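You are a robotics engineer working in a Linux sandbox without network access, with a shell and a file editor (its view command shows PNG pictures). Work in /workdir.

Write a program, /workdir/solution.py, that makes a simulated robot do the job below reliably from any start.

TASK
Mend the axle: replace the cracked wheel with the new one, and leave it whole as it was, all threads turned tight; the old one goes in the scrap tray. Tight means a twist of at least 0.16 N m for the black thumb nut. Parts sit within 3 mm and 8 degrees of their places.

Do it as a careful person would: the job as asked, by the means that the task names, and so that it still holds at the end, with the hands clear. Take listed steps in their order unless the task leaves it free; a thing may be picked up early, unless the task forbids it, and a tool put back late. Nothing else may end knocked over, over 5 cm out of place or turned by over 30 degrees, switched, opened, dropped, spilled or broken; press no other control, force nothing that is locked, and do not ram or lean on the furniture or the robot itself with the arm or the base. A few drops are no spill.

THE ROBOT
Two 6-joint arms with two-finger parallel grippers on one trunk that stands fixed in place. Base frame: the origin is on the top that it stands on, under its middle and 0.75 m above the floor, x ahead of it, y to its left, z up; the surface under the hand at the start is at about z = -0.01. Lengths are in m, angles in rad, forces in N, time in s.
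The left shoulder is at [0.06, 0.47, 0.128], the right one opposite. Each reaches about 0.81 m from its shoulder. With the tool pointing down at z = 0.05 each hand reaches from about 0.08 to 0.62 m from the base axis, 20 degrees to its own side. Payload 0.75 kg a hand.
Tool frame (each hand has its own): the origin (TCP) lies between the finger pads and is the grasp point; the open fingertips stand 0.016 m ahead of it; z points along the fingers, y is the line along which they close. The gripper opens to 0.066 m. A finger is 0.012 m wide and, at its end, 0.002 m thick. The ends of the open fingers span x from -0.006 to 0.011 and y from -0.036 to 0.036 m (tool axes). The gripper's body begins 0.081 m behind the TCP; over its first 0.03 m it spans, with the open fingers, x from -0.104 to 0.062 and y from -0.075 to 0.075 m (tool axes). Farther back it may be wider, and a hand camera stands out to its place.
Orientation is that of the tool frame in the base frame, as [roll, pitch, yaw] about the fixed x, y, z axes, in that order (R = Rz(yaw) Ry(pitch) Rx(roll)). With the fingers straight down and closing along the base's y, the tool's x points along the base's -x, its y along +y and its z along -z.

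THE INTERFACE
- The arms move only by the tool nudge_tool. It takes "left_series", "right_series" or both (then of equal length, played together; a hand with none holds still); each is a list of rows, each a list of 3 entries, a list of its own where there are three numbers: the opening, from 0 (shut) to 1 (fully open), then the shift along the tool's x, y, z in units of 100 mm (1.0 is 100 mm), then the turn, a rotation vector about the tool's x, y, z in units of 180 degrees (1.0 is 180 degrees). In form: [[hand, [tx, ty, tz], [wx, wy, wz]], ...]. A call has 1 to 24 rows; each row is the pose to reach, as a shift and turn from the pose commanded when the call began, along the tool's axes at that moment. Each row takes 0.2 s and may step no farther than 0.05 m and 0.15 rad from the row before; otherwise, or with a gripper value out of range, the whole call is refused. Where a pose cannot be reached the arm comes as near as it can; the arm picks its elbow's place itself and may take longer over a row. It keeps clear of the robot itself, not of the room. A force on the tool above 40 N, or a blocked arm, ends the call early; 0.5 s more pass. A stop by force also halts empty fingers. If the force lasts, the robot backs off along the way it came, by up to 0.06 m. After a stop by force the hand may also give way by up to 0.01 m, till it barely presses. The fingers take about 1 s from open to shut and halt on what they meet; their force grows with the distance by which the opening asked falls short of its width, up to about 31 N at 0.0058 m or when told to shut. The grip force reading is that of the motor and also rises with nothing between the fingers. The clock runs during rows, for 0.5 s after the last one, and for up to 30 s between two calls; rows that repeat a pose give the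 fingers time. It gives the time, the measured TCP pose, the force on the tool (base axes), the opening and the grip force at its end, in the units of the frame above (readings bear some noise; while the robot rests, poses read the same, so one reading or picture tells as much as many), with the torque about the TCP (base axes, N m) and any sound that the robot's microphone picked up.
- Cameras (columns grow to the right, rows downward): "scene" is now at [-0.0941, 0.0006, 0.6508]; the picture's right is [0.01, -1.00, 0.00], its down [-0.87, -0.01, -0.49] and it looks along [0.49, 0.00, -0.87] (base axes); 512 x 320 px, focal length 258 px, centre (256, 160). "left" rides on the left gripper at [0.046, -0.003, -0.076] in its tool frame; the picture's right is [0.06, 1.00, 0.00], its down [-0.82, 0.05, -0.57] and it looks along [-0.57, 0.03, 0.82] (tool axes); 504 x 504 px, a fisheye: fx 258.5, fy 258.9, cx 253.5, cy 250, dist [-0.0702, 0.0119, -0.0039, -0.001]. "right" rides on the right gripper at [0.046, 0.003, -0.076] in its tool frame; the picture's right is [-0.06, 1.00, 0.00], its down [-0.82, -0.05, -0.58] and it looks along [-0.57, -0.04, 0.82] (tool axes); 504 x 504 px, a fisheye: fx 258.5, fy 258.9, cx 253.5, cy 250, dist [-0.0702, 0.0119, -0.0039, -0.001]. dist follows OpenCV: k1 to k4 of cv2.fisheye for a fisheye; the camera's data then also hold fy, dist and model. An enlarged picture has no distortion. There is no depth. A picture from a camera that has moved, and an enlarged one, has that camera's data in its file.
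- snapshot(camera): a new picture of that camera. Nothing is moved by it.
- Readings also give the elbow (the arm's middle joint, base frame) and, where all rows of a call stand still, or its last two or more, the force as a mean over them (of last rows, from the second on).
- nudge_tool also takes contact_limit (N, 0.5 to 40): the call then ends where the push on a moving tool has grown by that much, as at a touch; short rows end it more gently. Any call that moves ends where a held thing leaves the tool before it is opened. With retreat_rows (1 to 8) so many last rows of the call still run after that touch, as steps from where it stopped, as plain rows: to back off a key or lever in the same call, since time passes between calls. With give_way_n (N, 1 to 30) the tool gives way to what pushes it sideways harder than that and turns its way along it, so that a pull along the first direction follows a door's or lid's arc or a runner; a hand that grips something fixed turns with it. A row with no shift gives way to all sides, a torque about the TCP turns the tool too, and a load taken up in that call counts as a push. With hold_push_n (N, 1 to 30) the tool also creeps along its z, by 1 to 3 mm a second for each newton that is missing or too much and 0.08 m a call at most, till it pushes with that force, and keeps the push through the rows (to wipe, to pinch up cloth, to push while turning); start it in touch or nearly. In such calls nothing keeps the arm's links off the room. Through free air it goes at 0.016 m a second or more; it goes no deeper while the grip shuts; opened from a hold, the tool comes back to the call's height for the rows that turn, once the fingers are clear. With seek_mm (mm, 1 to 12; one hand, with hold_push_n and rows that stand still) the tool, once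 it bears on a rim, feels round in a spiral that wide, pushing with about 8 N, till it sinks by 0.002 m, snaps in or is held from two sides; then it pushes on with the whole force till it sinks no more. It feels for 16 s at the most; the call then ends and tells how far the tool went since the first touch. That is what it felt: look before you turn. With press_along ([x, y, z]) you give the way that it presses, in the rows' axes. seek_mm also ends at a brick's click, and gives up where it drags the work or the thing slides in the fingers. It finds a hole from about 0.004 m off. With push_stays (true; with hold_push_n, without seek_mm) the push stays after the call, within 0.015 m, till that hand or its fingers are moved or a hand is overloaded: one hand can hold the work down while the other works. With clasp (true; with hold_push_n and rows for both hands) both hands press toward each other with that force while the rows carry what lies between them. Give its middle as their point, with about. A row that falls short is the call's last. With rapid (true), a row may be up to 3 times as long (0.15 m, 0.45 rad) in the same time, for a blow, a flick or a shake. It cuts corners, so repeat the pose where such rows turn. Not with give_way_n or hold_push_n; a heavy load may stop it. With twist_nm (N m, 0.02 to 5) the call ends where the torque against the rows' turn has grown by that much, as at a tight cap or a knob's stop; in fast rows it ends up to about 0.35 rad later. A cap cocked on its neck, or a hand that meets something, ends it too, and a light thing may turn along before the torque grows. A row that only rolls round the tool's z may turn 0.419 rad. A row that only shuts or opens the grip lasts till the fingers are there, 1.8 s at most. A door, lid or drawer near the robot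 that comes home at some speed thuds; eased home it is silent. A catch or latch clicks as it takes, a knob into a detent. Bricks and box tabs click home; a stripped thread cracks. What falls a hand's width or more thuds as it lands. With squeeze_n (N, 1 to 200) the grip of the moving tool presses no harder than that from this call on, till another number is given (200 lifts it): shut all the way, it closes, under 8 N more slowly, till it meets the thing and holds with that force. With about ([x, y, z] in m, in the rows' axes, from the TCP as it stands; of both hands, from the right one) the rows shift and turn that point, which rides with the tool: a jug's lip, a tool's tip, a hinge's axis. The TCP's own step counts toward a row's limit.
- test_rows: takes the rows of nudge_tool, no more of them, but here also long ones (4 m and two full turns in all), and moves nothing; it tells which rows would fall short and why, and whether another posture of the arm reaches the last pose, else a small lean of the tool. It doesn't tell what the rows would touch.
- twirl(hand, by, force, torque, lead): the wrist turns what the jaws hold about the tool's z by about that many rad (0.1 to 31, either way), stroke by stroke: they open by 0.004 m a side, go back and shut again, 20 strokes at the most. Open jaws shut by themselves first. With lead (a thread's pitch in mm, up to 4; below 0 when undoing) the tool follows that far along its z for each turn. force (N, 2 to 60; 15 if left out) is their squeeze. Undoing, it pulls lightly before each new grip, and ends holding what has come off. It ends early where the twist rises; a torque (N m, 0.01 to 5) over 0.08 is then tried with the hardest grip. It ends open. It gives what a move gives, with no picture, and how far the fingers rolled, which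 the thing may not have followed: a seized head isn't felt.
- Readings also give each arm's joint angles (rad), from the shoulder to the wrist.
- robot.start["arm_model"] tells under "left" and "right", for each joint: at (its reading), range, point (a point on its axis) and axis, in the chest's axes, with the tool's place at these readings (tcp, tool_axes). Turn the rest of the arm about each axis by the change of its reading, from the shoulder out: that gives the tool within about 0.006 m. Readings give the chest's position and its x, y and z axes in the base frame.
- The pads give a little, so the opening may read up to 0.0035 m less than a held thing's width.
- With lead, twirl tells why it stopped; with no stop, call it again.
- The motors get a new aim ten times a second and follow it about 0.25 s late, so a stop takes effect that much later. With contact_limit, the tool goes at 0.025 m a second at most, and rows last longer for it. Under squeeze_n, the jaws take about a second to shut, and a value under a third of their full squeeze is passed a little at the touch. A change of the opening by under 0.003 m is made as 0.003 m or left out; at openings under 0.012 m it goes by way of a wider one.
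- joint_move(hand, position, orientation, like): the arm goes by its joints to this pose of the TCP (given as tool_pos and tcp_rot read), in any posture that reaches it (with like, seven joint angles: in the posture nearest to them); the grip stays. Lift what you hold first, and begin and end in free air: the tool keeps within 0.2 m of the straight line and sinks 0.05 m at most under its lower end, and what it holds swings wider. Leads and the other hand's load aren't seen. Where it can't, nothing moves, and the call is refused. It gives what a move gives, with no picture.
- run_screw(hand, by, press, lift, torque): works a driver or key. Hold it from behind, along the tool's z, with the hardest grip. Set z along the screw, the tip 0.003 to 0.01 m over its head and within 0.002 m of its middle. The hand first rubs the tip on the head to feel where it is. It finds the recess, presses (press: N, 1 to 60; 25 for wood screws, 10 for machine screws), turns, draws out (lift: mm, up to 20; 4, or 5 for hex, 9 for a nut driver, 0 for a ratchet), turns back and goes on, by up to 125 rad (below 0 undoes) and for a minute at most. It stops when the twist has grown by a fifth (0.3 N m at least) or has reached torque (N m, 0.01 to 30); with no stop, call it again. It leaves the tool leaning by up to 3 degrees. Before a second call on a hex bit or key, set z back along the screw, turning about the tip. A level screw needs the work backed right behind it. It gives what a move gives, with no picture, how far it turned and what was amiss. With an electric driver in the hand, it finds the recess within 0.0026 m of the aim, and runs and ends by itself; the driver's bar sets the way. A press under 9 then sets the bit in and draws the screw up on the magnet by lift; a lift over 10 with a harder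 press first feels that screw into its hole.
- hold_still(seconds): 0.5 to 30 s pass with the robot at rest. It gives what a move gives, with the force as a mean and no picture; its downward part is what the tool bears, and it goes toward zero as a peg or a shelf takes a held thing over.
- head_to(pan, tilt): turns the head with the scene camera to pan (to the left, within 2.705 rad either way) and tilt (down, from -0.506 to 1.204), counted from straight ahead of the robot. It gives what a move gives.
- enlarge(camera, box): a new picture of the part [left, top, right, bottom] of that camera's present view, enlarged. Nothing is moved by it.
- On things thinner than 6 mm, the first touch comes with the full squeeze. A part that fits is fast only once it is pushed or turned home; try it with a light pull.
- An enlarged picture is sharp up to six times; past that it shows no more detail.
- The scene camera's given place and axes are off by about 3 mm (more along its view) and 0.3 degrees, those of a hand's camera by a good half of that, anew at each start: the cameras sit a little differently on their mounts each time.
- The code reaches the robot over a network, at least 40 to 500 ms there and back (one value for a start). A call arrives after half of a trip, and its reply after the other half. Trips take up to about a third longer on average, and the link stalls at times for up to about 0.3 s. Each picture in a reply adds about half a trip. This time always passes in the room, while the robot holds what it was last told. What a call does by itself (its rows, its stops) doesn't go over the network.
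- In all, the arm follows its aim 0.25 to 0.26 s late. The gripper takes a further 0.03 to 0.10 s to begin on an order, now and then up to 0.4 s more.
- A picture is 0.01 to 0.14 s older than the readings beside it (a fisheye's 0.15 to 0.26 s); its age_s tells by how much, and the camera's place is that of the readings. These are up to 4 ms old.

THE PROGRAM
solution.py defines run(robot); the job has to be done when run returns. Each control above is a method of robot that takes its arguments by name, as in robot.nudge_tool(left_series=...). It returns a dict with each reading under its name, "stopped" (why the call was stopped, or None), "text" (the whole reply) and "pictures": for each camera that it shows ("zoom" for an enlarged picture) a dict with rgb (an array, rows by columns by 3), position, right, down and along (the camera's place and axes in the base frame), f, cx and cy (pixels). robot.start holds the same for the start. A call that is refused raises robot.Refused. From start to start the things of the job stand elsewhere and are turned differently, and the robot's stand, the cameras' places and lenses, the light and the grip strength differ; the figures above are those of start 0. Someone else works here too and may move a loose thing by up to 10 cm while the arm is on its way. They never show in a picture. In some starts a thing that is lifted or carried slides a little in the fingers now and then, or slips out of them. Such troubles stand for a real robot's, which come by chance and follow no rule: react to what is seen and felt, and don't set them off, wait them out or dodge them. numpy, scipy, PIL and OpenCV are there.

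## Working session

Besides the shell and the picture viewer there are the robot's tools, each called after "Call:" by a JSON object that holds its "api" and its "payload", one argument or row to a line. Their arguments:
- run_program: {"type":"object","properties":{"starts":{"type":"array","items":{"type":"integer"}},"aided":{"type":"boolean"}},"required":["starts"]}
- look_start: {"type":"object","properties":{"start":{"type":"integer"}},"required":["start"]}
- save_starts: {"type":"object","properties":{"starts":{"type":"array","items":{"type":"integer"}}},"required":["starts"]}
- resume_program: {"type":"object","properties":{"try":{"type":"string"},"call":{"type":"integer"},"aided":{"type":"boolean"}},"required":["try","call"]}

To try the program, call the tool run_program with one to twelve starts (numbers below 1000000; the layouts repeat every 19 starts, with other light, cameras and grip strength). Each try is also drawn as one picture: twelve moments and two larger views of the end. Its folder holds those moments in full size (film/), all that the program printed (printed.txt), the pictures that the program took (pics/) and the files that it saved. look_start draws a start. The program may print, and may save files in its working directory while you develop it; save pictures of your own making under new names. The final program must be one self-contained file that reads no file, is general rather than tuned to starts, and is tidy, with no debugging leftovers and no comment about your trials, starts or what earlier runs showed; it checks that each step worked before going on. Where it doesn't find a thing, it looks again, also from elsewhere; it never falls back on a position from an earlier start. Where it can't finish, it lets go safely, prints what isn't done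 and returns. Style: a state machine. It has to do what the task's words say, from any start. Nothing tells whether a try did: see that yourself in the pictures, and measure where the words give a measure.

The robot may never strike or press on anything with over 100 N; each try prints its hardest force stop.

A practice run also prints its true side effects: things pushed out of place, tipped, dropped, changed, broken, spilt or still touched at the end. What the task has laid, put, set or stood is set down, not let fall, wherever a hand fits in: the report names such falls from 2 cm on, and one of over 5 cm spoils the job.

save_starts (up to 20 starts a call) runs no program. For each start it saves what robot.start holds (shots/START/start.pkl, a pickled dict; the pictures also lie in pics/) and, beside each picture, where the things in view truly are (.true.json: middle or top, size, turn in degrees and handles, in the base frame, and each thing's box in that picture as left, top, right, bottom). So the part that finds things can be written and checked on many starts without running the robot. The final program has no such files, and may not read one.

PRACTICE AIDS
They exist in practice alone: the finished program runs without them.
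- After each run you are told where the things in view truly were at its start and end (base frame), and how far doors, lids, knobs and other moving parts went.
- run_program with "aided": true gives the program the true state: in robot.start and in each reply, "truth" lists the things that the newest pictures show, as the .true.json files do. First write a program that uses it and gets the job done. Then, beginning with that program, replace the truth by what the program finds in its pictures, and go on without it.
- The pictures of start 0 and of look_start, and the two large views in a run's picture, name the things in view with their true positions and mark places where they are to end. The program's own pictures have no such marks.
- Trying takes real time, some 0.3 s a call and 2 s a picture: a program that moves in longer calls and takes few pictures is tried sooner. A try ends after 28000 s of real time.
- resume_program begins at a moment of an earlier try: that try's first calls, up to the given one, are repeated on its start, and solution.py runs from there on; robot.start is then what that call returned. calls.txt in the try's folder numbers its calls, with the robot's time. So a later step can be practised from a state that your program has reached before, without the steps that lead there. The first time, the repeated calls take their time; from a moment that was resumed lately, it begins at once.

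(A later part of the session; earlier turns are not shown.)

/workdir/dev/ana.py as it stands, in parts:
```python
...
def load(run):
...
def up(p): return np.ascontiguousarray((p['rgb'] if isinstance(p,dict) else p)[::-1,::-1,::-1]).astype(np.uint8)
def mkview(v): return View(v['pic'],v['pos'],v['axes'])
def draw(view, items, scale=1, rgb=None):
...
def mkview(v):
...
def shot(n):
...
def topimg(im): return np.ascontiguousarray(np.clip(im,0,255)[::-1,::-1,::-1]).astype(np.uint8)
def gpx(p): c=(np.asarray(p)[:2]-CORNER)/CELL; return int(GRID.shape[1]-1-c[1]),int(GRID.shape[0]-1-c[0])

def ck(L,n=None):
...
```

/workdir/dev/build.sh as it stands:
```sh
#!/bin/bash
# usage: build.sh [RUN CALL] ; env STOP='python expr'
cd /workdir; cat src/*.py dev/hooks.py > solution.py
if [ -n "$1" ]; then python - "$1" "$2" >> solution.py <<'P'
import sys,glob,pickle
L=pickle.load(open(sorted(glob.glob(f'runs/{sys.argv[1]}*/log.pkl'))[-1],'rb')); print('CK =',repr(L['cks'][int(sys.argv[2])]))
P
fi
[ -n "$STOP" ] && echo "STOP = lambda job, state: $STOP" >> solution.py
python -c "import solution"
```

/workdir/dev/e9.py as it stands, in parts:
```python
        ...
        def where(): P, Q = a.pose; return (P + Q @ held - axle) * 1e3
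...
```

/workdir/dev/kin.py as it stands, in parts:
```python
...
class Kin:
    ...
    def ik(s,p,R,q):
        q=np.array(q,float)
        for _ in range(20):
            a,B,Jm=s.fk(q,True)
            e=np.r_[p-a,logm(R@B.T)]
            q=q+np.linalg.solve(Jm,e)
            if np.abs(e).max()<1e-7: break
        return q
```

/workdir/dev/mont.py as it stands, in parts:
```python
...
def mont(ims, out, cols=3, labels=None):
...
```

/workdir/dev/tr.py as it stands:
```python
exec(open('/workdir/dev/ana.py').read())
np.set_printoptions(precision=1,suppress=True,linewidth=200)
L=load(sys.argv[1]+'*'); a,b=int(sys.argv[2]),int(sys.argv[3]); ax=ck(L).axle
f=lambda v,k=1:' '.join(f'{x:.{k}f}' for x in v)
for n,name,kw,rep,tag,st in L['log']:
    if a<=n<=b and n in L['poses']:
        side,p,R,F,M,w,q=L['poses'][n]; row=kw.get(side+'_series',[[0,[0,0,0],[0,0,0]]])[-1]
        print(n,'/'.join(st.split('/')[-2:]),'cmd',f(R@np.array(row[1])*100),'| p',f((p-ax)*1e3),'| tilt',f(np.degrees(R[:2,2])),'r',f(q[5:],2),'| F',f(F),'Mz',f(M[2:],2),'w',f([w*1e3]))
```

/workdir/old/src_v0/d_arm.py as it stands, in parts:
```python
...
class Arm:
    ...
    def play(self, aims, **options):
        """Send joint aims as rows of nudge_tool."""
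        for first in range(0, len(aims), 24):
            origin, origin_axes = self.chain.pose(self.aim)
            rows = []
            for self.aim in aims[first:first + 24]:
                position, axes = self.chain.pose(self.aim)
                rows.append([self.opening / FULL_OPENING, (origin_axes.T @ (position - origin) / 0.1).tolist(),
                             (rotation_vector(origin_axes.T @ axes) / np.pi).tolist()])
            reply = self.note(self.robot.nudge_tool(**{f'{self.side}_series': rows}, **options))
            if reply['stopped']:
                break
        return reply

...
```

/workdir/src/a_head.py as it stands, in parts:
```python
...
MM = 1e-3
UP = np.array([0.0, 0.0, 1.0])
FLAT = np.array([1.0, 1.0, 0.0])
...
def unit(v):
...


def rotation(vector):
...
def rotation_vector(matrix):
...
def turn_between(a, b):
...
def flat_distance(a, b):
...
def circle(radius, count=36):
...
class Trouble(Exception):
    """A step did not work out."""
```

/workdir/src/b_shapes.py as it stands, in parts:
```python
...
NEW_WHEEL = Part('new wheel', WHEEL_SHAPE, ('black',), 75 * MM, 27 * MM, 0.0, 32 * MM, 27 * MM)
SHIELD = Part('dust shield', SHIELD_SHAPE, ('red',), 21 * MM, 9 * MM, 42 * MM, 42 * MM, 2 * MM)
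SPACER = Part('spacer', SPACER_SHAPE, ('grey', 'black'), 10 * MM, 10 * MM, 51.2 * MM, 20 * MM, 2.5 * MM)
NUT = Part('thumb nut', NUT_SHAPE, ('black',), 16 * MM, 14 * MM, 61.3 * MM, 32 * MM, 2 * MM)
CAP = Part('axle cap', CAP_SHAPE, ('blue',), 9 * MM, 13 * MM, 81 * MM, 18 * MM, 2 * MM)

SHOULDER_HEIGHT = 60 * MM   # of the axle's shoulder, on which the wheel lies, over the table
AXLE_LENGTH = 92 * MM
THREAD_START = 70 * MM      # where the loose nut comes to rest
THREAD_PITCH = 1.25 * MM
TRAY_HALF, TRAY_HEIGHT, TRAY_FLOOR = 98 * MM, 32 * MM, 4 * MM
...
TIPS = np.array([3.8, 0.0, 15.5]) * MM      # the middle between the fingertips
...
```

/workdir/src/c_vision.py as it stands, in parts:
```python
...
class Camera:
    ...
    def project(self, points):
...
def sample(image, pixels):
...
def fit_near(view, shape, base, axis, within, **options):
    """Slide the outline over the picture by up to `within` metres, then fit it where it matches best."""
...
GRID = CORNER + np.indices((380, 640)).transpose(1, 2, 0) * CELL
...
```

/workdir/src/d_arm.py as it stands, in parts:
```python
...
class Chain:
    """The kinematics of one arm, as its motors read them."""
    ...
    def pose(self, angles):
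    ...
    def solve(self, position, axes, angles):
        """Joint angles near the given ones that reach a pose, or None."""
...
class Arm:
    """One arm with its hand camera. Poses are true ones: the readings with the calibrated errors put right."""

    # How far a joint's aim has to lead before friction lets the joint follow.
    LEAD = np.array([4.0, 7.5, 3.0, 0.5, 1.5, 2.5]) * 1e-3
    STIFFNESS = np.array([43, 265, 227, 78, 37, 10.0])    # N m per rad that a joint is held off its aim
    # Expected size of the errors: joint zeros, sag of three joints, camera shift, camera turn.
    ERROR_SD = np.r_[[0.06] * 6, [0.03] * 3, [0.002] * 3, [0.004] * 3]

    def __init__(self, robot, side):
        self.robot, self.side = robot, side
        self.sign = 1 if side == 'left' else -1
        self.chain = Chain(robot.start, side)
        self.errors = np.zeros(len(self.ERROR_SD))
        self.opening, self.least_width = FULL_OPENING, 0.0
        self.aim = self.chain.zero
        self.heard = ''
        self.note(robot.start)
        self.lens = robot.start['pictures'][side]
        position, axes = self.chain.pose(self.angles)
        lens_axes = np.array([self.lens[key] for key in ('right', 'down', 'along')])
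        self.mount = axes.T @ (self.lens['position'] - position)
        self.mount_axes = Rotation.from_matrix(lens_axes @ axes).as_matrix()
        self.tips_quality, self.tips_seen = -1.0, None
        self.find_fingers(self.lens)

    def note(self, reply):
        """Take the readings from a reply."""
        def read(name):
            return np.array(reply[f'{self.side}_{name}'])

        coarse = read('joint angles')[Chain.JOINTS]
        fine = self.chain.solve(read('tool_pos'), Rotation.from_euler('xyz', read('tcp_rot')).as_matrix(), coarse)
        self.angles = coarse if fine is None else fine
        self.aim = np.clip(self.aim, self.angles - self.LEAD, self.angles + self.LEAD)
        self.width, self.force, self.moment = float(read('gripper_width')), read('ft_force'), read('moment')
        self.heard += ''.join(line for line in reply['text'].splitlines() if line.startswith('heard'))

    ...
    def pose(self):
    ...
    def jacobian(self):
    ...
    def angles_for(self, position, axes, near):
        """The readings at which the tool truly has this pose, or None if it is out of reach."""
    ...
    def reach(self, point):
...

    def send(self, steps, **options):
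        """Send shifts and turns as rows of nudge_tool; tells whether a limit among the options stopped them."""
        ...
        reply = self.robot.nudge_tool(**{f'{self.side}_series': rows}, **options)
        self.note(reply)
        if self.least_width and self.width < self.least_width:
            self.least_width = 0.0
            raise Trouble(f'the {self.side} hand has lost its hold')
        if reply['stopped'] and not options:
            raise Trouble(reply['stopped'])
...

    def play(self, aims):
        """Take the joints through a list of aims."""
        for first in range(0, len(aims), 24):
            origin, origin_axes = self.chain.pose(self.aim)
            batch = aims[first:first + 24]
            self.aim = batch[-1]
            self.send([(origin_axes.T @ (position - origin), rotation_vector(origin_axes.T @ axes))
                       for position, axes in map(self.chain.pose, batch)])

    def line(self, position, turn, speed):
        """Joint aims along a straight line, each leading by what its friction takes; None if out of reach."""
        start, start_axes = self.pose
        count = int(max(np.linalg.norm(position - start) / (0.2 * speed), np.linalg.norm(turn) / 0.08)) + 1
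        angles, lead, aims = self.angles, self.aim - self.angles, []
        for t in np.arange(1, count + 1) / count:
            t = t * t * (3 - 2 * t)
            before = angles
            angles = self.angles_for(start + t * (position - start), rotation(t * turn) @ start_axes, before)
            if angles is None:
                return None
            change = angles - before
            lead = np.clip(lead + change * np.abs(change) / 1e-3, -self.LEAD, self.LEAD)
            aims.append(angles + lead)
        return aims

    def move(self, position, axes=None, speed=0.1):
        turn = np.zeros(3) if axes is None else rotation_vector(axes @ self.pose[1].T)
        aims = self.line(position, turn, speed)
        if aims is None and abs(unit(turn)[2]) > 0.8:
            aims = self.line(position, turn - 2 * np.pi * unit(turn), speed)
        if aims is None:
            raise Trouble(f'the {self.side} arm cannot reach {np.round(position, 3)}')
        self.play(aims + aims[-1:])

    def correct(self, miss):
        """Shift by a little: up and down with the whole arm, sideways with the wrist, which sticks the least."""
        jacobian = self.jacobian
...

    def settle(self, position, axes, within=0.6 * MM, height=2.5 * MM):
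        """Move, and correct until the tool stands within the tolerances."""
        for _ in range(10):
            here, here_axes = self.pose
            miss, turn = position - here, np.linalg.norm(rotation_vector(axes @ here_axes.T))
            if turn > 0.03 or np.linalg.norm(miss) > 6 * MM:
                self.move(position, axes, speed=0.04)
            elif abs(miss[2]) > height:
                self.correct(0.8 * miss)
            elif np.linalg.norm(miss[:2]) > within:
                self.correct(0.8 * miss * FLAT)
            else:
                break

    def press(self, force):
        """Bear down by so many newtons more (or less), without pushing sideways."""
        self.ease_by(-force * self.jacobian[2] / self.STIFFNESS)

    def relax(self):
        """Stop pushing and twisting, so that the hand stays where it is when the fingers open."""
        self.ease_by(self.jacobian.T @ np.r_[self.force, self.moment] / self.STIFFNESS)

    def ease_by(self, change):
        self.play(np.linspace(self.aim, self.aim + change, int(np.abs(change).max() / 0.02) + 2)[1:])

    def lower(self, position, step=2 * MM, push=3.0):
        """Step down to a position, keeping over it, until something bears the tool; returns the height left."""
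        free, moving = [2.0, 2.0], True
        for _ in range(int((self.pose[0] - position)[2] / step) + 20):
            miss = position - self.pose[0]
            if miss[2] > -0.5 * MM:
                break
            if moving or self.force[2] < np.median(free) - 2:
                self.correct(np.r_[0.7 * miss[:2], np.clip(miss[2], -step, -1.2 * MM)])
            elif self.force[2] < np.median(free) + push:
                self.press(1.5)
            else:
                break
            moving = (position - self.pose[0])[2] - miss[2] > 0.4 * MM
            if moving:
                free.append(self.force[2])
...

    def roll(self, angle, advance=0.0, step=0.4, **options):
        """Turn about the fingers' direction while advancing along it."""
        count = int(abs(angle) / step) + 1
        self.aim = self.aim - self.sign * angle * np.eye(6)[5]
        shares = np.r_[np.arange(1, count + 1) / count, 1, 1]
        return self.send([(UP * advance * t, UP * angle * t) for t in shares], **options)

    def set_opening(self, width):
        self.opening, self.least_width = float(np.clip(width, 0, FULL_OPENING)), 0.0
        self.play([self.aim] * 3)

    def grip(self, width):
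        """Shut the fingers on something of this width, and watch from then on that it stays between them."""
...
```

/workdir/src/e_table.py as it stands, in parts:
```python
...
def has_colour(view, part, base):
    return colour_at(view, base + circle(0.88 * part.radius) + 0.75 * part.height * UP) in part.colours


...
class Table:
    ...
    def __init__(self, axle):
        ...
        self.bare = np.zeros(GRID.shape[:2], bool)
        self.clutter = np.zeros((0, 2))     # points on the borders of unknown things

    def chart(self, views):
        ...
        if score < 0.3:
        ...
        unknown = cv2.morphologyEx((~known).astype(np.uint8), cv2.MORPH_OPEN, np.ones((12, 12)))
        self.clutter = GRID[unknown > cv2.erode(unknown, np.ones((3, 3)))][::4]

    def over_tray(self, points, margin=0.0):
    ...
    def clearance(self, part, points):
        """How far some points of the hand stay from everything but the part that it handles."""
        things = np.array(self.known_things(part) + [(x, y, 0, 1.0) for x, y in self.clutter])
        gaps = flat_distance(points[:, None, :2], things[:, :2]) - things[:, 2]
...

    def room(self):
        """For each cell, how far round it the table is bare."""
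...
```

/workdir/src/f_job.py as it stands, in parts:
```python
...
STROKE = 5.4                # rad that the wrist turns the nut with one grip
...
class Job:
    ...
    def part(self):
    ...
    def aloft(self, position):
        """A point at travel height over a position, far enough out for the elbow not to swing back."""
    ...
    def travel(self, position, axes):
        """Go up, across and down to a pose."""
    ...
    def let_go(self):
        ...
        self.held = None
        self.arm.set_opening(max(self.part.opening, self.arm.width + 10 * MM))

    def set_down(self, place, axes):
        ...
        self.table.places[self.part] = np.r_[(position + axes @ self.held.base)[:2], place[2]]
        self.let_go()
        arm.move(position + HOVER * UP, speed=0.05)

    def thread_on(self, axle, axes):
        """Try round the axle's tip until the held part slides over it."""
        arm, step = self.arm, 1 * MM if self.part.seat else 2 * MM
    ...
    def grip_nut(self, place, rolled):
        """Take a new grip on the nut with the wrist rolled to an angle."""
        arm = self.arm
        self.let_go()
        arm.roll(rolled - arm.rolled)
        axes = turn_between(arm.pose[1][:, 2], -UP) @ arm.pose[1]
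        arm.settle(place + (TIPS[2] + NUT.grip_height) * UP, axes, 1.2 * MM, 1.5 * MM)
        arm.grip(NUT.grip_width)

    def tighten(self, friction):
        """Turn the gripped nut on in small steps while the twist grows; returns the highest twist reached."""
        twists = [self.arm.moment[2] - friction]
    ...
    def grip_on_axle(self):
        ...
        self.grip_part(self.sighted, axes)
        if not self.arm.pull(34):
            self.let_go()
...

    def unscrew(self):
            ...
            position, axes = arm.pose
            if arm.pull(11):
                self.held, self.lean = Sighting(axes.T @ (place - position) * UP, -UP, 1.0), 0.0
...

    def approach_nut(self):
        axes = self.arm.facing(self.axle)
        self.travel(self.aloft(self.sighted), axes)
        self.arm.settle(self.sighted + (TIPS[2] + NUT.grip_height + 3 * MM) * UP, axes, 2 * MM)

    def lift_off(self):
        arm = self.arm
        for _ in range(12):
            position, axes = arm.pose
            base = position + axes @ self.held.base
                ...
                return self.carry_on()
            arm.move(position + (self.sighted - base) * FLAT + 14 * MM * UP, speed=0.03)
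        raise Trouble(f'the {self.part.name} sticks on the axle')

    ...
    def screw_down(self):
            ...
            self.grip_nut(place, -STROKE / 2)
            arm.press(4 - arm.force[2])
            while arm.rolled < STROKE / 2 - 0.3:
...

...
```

View /workdir/view/a.png

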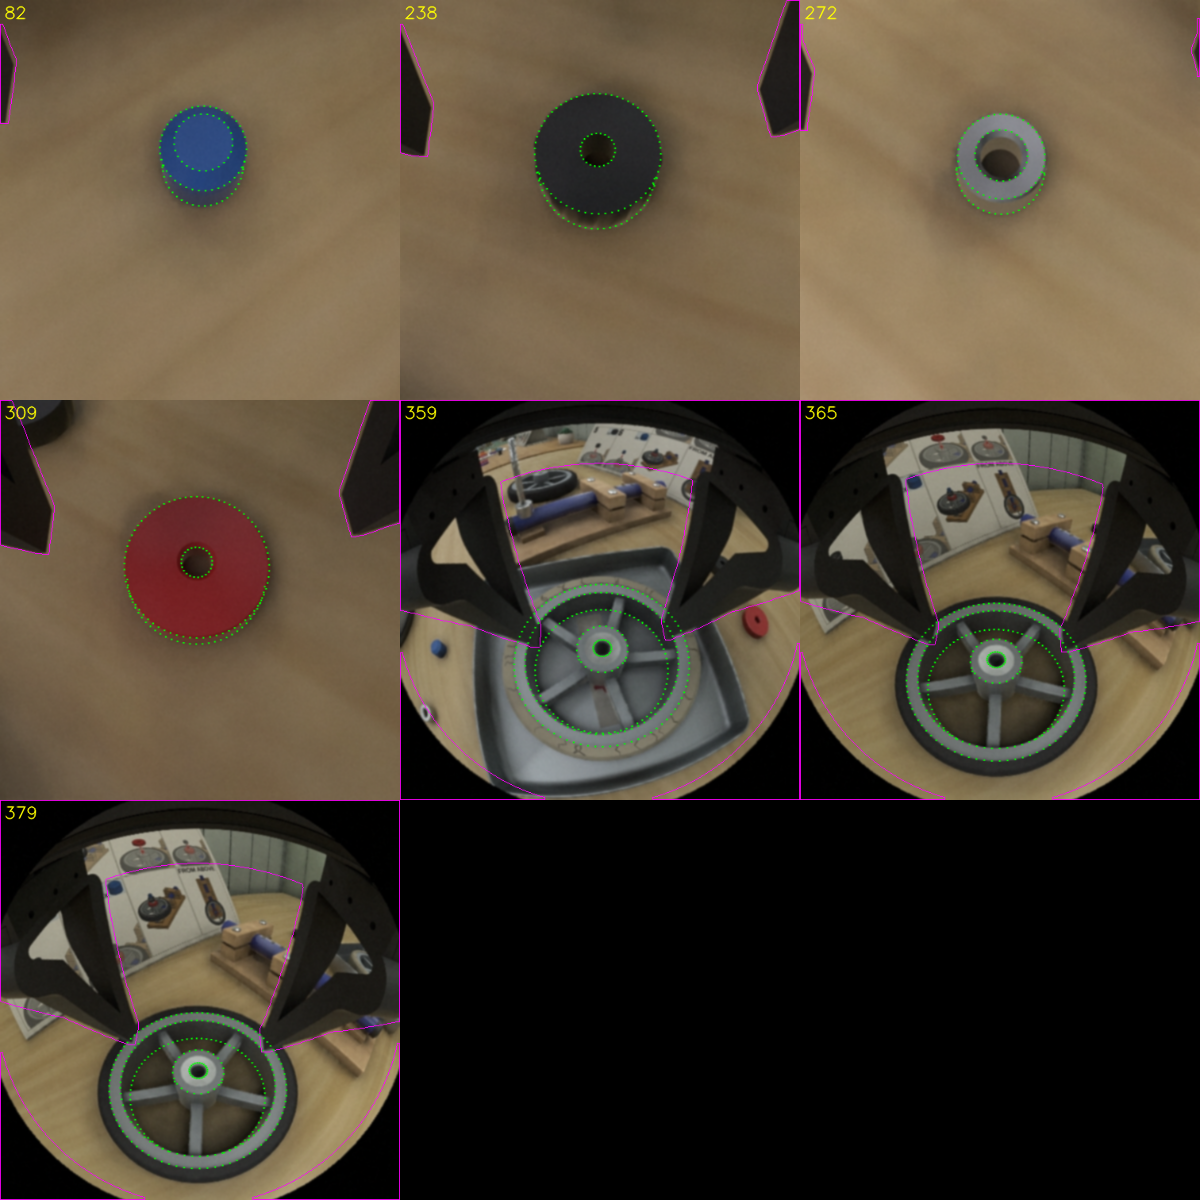

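```bash
cd /workdir && cat > dev/ed.py <<'E'
def ed(path,*pairs):
    s=open('/workdir/'+path).read()
    for a,b in zip(pairs[::2],pairs[1::2]):
        if isinstance(a,tuple):
            i=s.index(a[0]); j=s.index(a[1],i+1) if a[1] else len(s); s=s[:i]+b+s[j:]
        else:
            assert s.count(a)==1,(s.count(a),a); s=s.replace(a,b)
    open('/workdir/'+path,'w').write(s)
E
python - <<'E'
exec(open('dev/ed.py').read())
ed('src/d_arm.py',
"    LEAD = np.array([4.0, 7.5, 3.0, 0.5, 1.5, 2.5]) * 1e-3\n","    LEAD = np.array([4.5, 9.0, 8.0, 1.0, 3.0, 5.5]) * 1e-3\n    SAG = np.array([0, -15, -4, 0, -5, 0]) * 1e-3         # how far the command stands off the joints at rest\n",
"""        self.aim = self.chain.zero
        self.heard = ''
        self.note(robot.start)
""","""        self.heard = ''
        self.note(robot.start)
        self.aim = self.angles          # the joint angles last asked for
        self.slack = np.zeros(6)        # how far they stand off the joints on average, learnt from each move
""",
"        self.aim = np.clip(self.aim, self.angles - self.LEAD, self.angles + self.LEAD)\n","",
"""        self.note(reply)
        if self.least""","""        self.note(reply)
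        if reply['stopped']:
            self.aim = self.angles + self.slack
        if self.least""",
("    def play(self","    def correct("),'''    def play(self, aims):
        """Take the joints through a list of aims."""
        for first in range(0, len(aims), 24):
            batch = aims[first:first + 24]
            (origin, origin_axes), *poses = [self.chain.pose(aim + self.SAG) for aim in [self.aim, *batch]]
            self.send([(origin_axes.T @ (position - origin), rotation_vector(origin_axes.T @ axes))
                       for position, axes in poses], batch[-1])

    def line(self, position, turn, speed):
        """Joint angles along a straight line, or None if it is out of reach."""
        start, start_axes = self.pose
        count = int(max(np.linalg.norm(position - start) / (0.2 * speed), np.linalg.norm(turn) / 0.08)) + 1
        path = [self.angles]
        for t in np.arange(1, count + 1) / count:
            t = t * t * (3 - 2 * t)
            path.append(self.angles_for(start + t * (position - start), rotation(t * turn) @ start_axes, path[-1]))
            if path[-1] is None:
                return None
        return path

    def move(self, position, axes=None, speed=0.1):
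        """Go along a straight line, each joint's aim leading by what its friction takes."""
        turn = np.zeros(3) if axes is None else rotation_vector(axes @ self.pose[1].T)
        path = self.line(position, turn, speed)
        if path is None and abs(unit(turn)[2]) > 0.8:
            path = self.line(position, turn - 2 * np.pi * unit(turn), speed)
        if path is None:
            raise Trouble(f'the {self.side} arm cannot reach {np.round(position, 3)}')
        lead, aims = self.aim - self.angles - self.slack, []
        for angles, change in zip(path[1:], np.diff(path, axis=0)):
            lead = np.clip(lead + change * np.abs(change) / 2e-3, -self.LEAD, self.LEAD)
            aims.append(angles + self.slack + lead)
        self.play(aims + aims[-1:])
        self.slack = self.slack + 0.25 * np.clip(path[-1] - self.angles, -0.015, 0.015)

''',
"def send(self, steps, **options):","def send(self, steps, aim, **options):",
"""        if reply['stopped']:
            self.aim = self.angles + self.slack
""","""        self.aim = self.angles + self.slack if reply['stopped'] else aim
""",
("    def settle(self","    def roll("),'''    def settle(self, position, axes, within=0.6 * MM, height=2.5 * MM):
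        """Move, and correct until the tool stands within the tolerances."""
        here, here_axes = self.pose
        if np.linalg.norm(position - here) > 6 * MM or np.linalg.norm(rotation_vector(axes @ here_axes.T)) > 0.025:
            self.move(position, axes, speed=0.04)
        for _ in range(8):
            miss = position - self.pose[0]
            if abs(miss[2]) > height:
                self.correct(0.8 * miss)
            elif np.linalg.norm(miss[:2]) > within:
                self.correct(0.8 * miss * FLAT)
            else:
                break

    def bearing(self, force):
        """The change of aim that bears down with a force, without pushing sideways."""
        return -force * self.jacobian[2] / self.STIFFNESS

    def press(self, force):
        """Bear down by so many newtons more."""
        self.play([self.aim + self.bearing(force)])

    def relax(self, force=0.0):
        """Stop pushing and twisting, but for a downward force, so that the hand stays put when it opens."""
        aim = self.angles + self.slack + self.bearing(force)
        self.play(np.linspace(self.aim, aim, int(np.abs(aim - self.aim).max() / 0.01) + 2)[1:])

    def lower(self, position, step=2 * MM, push=3.0):
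        """Step down to a position, keeping over it, until something bears the tool; returns the height left."""
        free, moving = [2.0, 2.0], True
        for _ in range(int((self.pose[0] - position)[2] / step) + 20):
            miss = position - self.pose[0]
            if miss[2] > -1 * MM:
                break
            if moving or self.force[2] < np.median(free) - 2:
                self.correct(np.r_[0.7 * miss[:2], max(miss[2], -step)])
            elif self.force[2] < np.median(free) + push:
                self.press(1.5)
            else:
                break
            moving = (position - self.pose[0])[2] - miss[2] > 0.4 * MM
            if moving:
                free.append(self.force[2])
        return (self.pose[0] - position)[2]

    def pull(self, *forces):
        """Pull upward with one force after the other; tells whether what is held has come along."""
        start = self.pose[0][2]
        for force in forces:
            self.relax(-force)
            if self.pose[0][2] > start + 3 * MM:
                return True
        return False

''',
("    def roll(","    def set_opening"),'''    def roll(self, angle, advance=0.0, step=0.4, **options):
        """Turn about the fingers' direction while advancing along it."""
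        count = int(abs(angle) / step) + 1
        aim = self.aim + np.linalg.solve(self.jacobian, np.r_[advance * self.pose[1][:, 2], 0, 0, 0])
        aim[5] -= self.sign * angle
        shares = np.r_[np.arange(1, count + 1) / count, 1, 1]
        return self.send([(UP * advance * t, UP * angle * t) for t in shares], aim, **options)

''')
ed('src/e_table.py',
"circle(0.88 * part.radius) + 0.75 * part.height * UP","circle(part.radius - 3.5 * MM) + (part.height - 2 * MM) * UP",
"        self.clutter = np.zeros((0, 2))     # points on the borders of unknown things","        self.clutter = []   # the borders of the jig and of unknown things, as thin cylinders",
"        self.clutter = GRID[unknown > cv2.erode(unknown, np.ones((3, 3)))][::4]\n","""        border = GRID[unknown > cv2.erode(unknown, np.ones((3, 3)))][::4]
        self.clutter = [(*point, 0, SHOULDER_HEIGHT if flat_distance(point, self.axle[:2]) < JIG_LENGTH else 1.0)
                        for point in border]
""",
"[(x, y, 0, 1.0) for x, y in self.clutter]","self.clutter")
ed('src/b_shapes.py',"AXLE_LENGTH = 92 * MM\n","AXLE_LENGTH = 92 * MM\nJIG_LENGTH = 0.23\n",
"42 * MM, 42 * MM, 2 * MM","42 * MM, 42 * MM, 2.5 * MM","20 * MM, 2.5 * MM","20 * MM, 3 * MM","32 * MM, 2 * MM)","32 * MM, 3 * MM)","18 * MM, 2 * MM","18 * MM, 3 * MM")
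ed('src/f_job.py',
"self.arm.pull(34)","self.arm.pull(14, 20, 26, 32, 38)",
"            if arm.pull(11):","            if place[2] > self.axle[2] + THREAD_START - 2.5 * MM and arm.pull(16):",
"for _ in range(12):\n            position, axes = arm.pose","for _ in range(20):\n            position, axes = arm.pose",
"            arm.move(position + (self.sighted - base) * FLAT + 14 * MM * UP, speed=0.03)\n","            if arm.force[2] < -30:\n                break\n            arm.correct(0.7 * (self.axle - base) * FLAT + 8 * MM * UP)\n",
"            arm.press(4 - arm.force[2])","            arm.relax(8)",
)
E
python - <<'E'
exec(open('/workdir/dev/ana.py').read())
Rb,T=shot(0)
for s in('left','right'):
    c=Chain(Rb.start,s); p,R=c.pose(c.zero); p2,R2=c.pose(c.zero+np.eye(6)[5]*3); print((p2-p)*1e3,rotation_vector(R.T@R2)*1e3)
E
dev/build.sh
```

```text
[-0.19 -0.13  0.  ] [   -2.43    -0.02 -3000.  ]
[-0.23 -0.03  0.  ] [   2.44   -0.02 3000.  ]
```

```bash
cd /workdir && python - <<'E'
exec(open('dev/ed.py').read())
ed('src/f_job.py',
'''"""Take a new grip on the nut with the wrist rolled to an angle."""''','''"""Take a new grip on the nut with the wrist rolled to an angle; returns the twist of rolling freely."""''',
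"""        arm.roll(rolled - arm.rolled)
        axes = turn_between(arm.pose[1][:, 2], -UP) @ arm.pose[1]
        arm.settle(place + (TIPS[2] + NUT.grip_height) * UP, axes, 1.2 * MM, 1.5 * MM)
        arm.grip(NUT.grip_width)
""","""        arm.roll(rolled - arm.rolled)
        friction = abs(arm.moment[2])
        axes = turn_between(arm.pose[1][:, 2], -UP) @ arm.pose[1]
        arm.settle(place + (TIPS[2] + NUT.grip_height) * UP, axes, 1.2 * MM)
        arm.grip(NUT.grip_width)
        return friction
""",
"""            self.let_go()
            arm.roll(-STROKE / 2 - arm.rolled)
            frictions.append(abs(arm.moment[2]))
            self.grip_nut(place, -STROKE / 2)
""","""            frictions.append(self.grip_nut(place, -STROKE / 2))
""",
"""        self.travel(self.aloft(self.sighted), axes)
""","""        self.travel(self.aloft(self.sighted), axes)
        self.arm.set_opening(NUT.opening)
""",
"self.arm.set_opening(max(self.part.opening, self.arm.width + 10 * MM))","self.arm.set_opening(max(self.part.opening, self.arm.opening))")
E
STOP='job.effort>16' dev/build.sh
```

```text
(no output)
```

Call:
{"api": "run_program", "payload": {
  "starts": [0],
  "aided": true
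}}

```text
start 0: the program ran to its end; ended at 485 s after 248 calls; force stops 0; side effects: rw nut is still touched; picture: runs/022_start0/film.png
truly, at the start (base frame, m): new wheel middle [0.363, 0.14, 0.011], turned 133.0 degrees; red dust shield middle [0.267, -0.027, 0.097], turned -98.0 degrees; black thumb nut middle [0.267, -0.027, 0.119], turned -98.0 degrees; blue axle cap middle [0.267, -0.027, 0.139], turned -98.0 degrees; cracked wheel middle [0.267, -0.027, 0.071], turned -98.0 degrees; scrap tray top [0.233, -0.217, -0.006], turned -116.0 degrees; scrap tray middle [0.233, -0.217, 0.006], turned -116.0 degrees; wheel leaflet middle [0.631, 0.058, 0.123], turned -89.0 degrees
truly, at the end (base frame, m): new wheel middle [0.363, 0.14, 0.011], turned 133.0 degrees; red dust shield middle [0.267, -0.027, 0.097], turned -98.0 degrees; steel spacer middle [0.267, -0.027, 0.106], turned -98.0 degrees; black thumb nut middle [0.416, -0.18, 0.042], turned 147.0 degrees; blue axle cap middle [0.1, -0.104, -0.002], turned 160.0 degrees; cracked wheel middle [0.267, -0.027, 0.071], turned -98.0 degrees; scrap tray top [0.233, -0.217, -0.006], turned -116.0 degrees; scrap tray middle [0.233, -0.217, 0.006], turned -116.0 degrees; wheel leaflet middle [0.631, 0.058, 0.123], turned -89.0 degrees
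.7 -1.7  1.2  0.1  1.  -1.2  0.9 -0.7 -0.9]
[40] t=82 SURVEY axle cap
    [54] tray [ 224.  -220.    -1.5] {'new wheel': array([352. , 140. ,  -5.5])}
[54] t=108 INSPECT axle cap
    [57] axle [0.1 0.2 0.1]
    [57] on axle (array([ 0.1,  0.2, 81.6]), 0.5)
[57] t=115 GRIP_ON_AXLE axle cap
    [57] plan right lean 0.0 at [256.7 -27.4 136.1] yaw 0.0
    [67] lower left 0.3 [3.5 8.4 0.6]
  <71 grip_on_axle/pull/relax>  heard: pop
[71] t=130 LIFT_OFF axle cap
    [72] held [ 6.4  0.1 16.2] [-1.7 -2.7] 0.78 w 16.1
[72] t=130 SET_ASIDE axle cap
    [75] held [ 6.5  0.1 16.1] [0.1 0. ] 0.79 w 16.1
    [80] lower left 10.2 [-0.2 -0.6  6.7]
[83] t=150 SEARCH axle cap
    [83] plan right lean 0.0 at [  89.8 -109.5   -5.5] yaw -2.1
[85] t=152 INSPECT thumb nut
    [89] axle [ 0.2 -0.5  0.2]
    [89] on axle (array([ 0.2, -0.5, 62.6]), 1.1)
[89] t=161 UNSCREW thumb nut
[145] t=282 LIFT_OFF thumb nut
    [149] held [-0.8  0.  16.8] [-0.9 -0.8] 0.8 w 30.1
[149] t=285 SET_ASIDE thumb nut
SET_ASIDE: the thumb nut does not show as expected in the fingers
[153] t=298 RECOVER thumb nut
[155] t=302 SURVEY thumb nut
    [170] tray [ 224.  -220.    -1.5] {'new wheel': array([352. , 140. ,  -5.5]), 'axle cap': array([  91.1, -107.8,   -4.8])}
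[170] t=327 SET_ASIDE thumb nut
    [173] held [ 1.9  0.2 16.9] [-0.1 -0.2] 0.38 w 29.8
    [175] lower left 17.8 [-1.5 -2.2  7.4]
SET_ASIDE: something is in the way of the thumb nut
[175] t=339 RECOVER thumb nut
[177] t=342 SURVEY thumb nut
    [192] tray [ 226.  -220.    -1.5] {'new wheel': array([352. , 140. ,  -5.5]), 'axle cap': array([  91.1, -107.8,   -4.8])}
[192] t=369 SET_ASIDE thumb nut
    [196] held [ 1.8  0.2 17.1] [0.4 0. ] 0.41 w 29.8
    [199] lower left 15.2 [ 0.1 -0.6 10.3]
SET_ASIDE: something is in the way of the thumb nut
[199] t=386 RECOVER thumb nut
[201] t=388 SURVEY thumb nut
    [217] tray [ 224.  -220.    -1.5] {'new wheel': array([352. , 140. ,  -5.5]), 'axle cap': array([  91.1, -107.8,   -4.8])}
[217] t=419 SET_ASIDE thumb nut
SET_ASIDE: the thumb nut does not show as expected in the fingers
[221] t=432 RECOVER thumb nut
[223] t=435 SURVEY thumb nut
    [239] tray [ 224.  -222.    -1.5] {'new wheel': array([352. , 140. ,  -5.5]), 'axle cap': array([  91.1, -107.8,   -4.8])}
[239] t=466 SET_ASIDE thumb nut
    [243] held [ 1.9  0.3 17.1] [-0.3  0.3] 0.39 w 29.8
    [246] lower left 17.7 [-0.8  1.  14.3]
SET_ASIDE: something is in the way of the thumb nut
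[246] t=482 RECOVER thumb nut
END 248 484.7 steps left 9
```

```bash
cd /workdir && python dev/tr.py 022 58 72; python dev/tr.py 022 171 175;  cat > /tmp/t.py <<'E'
exec(open('/workdir/dev/ana.py').read())
L=load('022*'); ims=[];lab=[]
for v in L['views']:
    if v['n'] in (149,153,173):
        j=ck(L,149); view=mkview(v); p,R=v['pose']
        f=fit_near(view, NUT.shape, p+R@j.held.base, R@j.held.axis, 6 * MM, reaches=(10, 8, 6, 4, 3, 2, 2), shift_sd=[0.02, 0.02, 0.5 * MM], tilt_sd=0.01)
        ims.append(cv2.resize(draw(view,[(NUT.shape,f.base,f.axis)],rgb=view.image*1.8),(480,480))); lab.append(v['n'])
j=ck(L,54); V=[mkview(v) for v in L['views'] if 40<v['n']<=54]
def tmap(j,V):
    t=j.table; pts=np.dstack([GRID,np.full(GRID.shape[:2],t.level)]); im=np.where(GRID[...,1:]<0,sample(V[2].image,V[2].project(pts)),sample(V[5].image,V[5].project(pts)))
    im=topimg(im*1.3); c,_=cv2.findContours(np.ascontiguousarray((t.room()>0)[::-1,::-1]).astype(np.uint8),cv2.RETR_LIST,cv2.CHAIN_APPROX_SIMPLE); cv2.drawContours(im,c,-1,(0,255,0),1)
    for x,y,r,h in t.clutter: cv2.circle(im,gpx([x,y]),1,(0,0,255) if h>.5 else (255,0,0),-1)
    return im
ims+= [up(V[2].image*1.3),up(V[5].image*1.3),tmap(j,V)[:,70:574]]; lab+=['','','']
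mont(ims,'view/a.png',3,lab)
E
python /tmp/t.py
```

```text
58 travel/move cmd 24.4 56.9 -1.9 | p 2.6 3.6 120.6 | tilt -0.4 -0.6 r 0.02 | F -3.7 -8.9 -2.8 Mz -0.02 w 66.0
59 grip_part/set_opening cmd 0.0 0.0 0.0 | p 2.7 4.6 120.5 | tilt -0.1 -0.5 r 0.02 | F -0.4 -1.7 -0.2 Mz -0.01 w 34.1
60 settle/move cmd -1.8 -2.7 -16.0 | p 1.9 4.7 100.4 | tilt -0.2 -0.5 r 0.02 | F 4.5 7.6 1.5 Mz -0.03 w 34.1
61 settle/correct cmd -0.1 -0.7 2.9 | p 1.6 4.2 101.2 | tilt -0.3 -0.6 r 0.02 | F 3.3 7.6 1.2 Mz -0.01 w 34.1
62 settle/correct cmd 0.1 -0.3 2.3 | p 1.2 2.5 102.9 | tilt -0.3 -0.9 r 0.02 | F 2.4 7.1 0.1 Mz -0.06 w 34.1
63 settle/correct cmd 0.4 0.9 -0.0 | p -0.3 2.4 103.0 | tilt -0.3 -0.9 r 0.02 | F 0.2 1.8 -1.4 Mz -0.03 w 34.1
64 settle/correct cmd 1.6 1.1 -0.0 | p 1.1 3.4 103.0 | tilt 0.0 -0.6 r 0.02 | F 2.2 2.6 -0.6 Mz -0.09 w 34.1
65 lower/correct cmd 0.4 0.2 -2.0 | p 1.5 4.5 103.0 | tilt 0.2 -0.3 r 0.02 | F 1.9 4.1 0.0 Mz -0.02 w 34.1
66 lower/press cmd -0.2 -0.4 -2.0 | p 2.0 5.6 103.1 | tilt 0.3 -0.1 r 0.02 | F 3.0 6.4 1.2 Mz -0.04 w 34.1
67 lower/press cmd -0.2 -0.4 -2.0 | p 2.0 5.1 100.4 | tilt 0.3 -0.2 r 0.02 | F 3.5 8.4 0.6 Mz -0.06 w 34.1
68 grip/set_opening cmd 0.0 0.0 0.0 | p 2.4 4.9 100.2 | tilt 0.3 -0.2 r 0.02 | F 3.0 5.0 -0.9 Mz -0.05 w 16.1
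69 pull/relax cmd 2.6 3.9 14.2 | p 2.4 4.9 100.2 | tilt 0.3 -0.2 r 0.02 | F -0.7 -2.3 -10.1 Mz -0.02 w 16.1
70 pull/relax cmd 0.7 1.5 8.0 | p 2.5 4.9 100.3 | tilt 0.3 -0.2 r 0.02 | F -0.1 -2.5 -15.4 Mz 0.01 w 16.1
71 pull/relax cmd 0.6 1.1 8.2 | p 4.2 9.3 123.3 | tilt 1.6 2.6 r 0.02 | F -0.7 -0.7 -3.2 Mz -0.02 w 16.1
171 travel/move cmd -42.4 123.5 -162.9 | p 164.1 -192.0 126.5 | tilt -0.2 0.3 r -1.06 | F -6.4 -4.9 -3.4 Mz -0.06 w 29.8
172 travel/move cmd -6.8 -5.8 -126.2 | p 162.6 -192.7 6.5 | tilt -0.1 0.3 r -1.06 | F 0.5 1.3 2.2 Mz -0.04 w 29.8
174 settle/move cmd -0.7 1.6 -42.1 | p 165.2 -191.8 -33.3 | tilt -0.0 0.0 r -1.05 | F -0.9 -2.1 5.2 Mz 0.04 w 29.8
175 lower/correct cmd -1.3 0.8 -2.0 | p 165.2 -191.7 -33.3 | tilt -0.1 0.0 r -1.04 | F -1.5 -2.2 7.4 Mz 0.11 w 29.8
```

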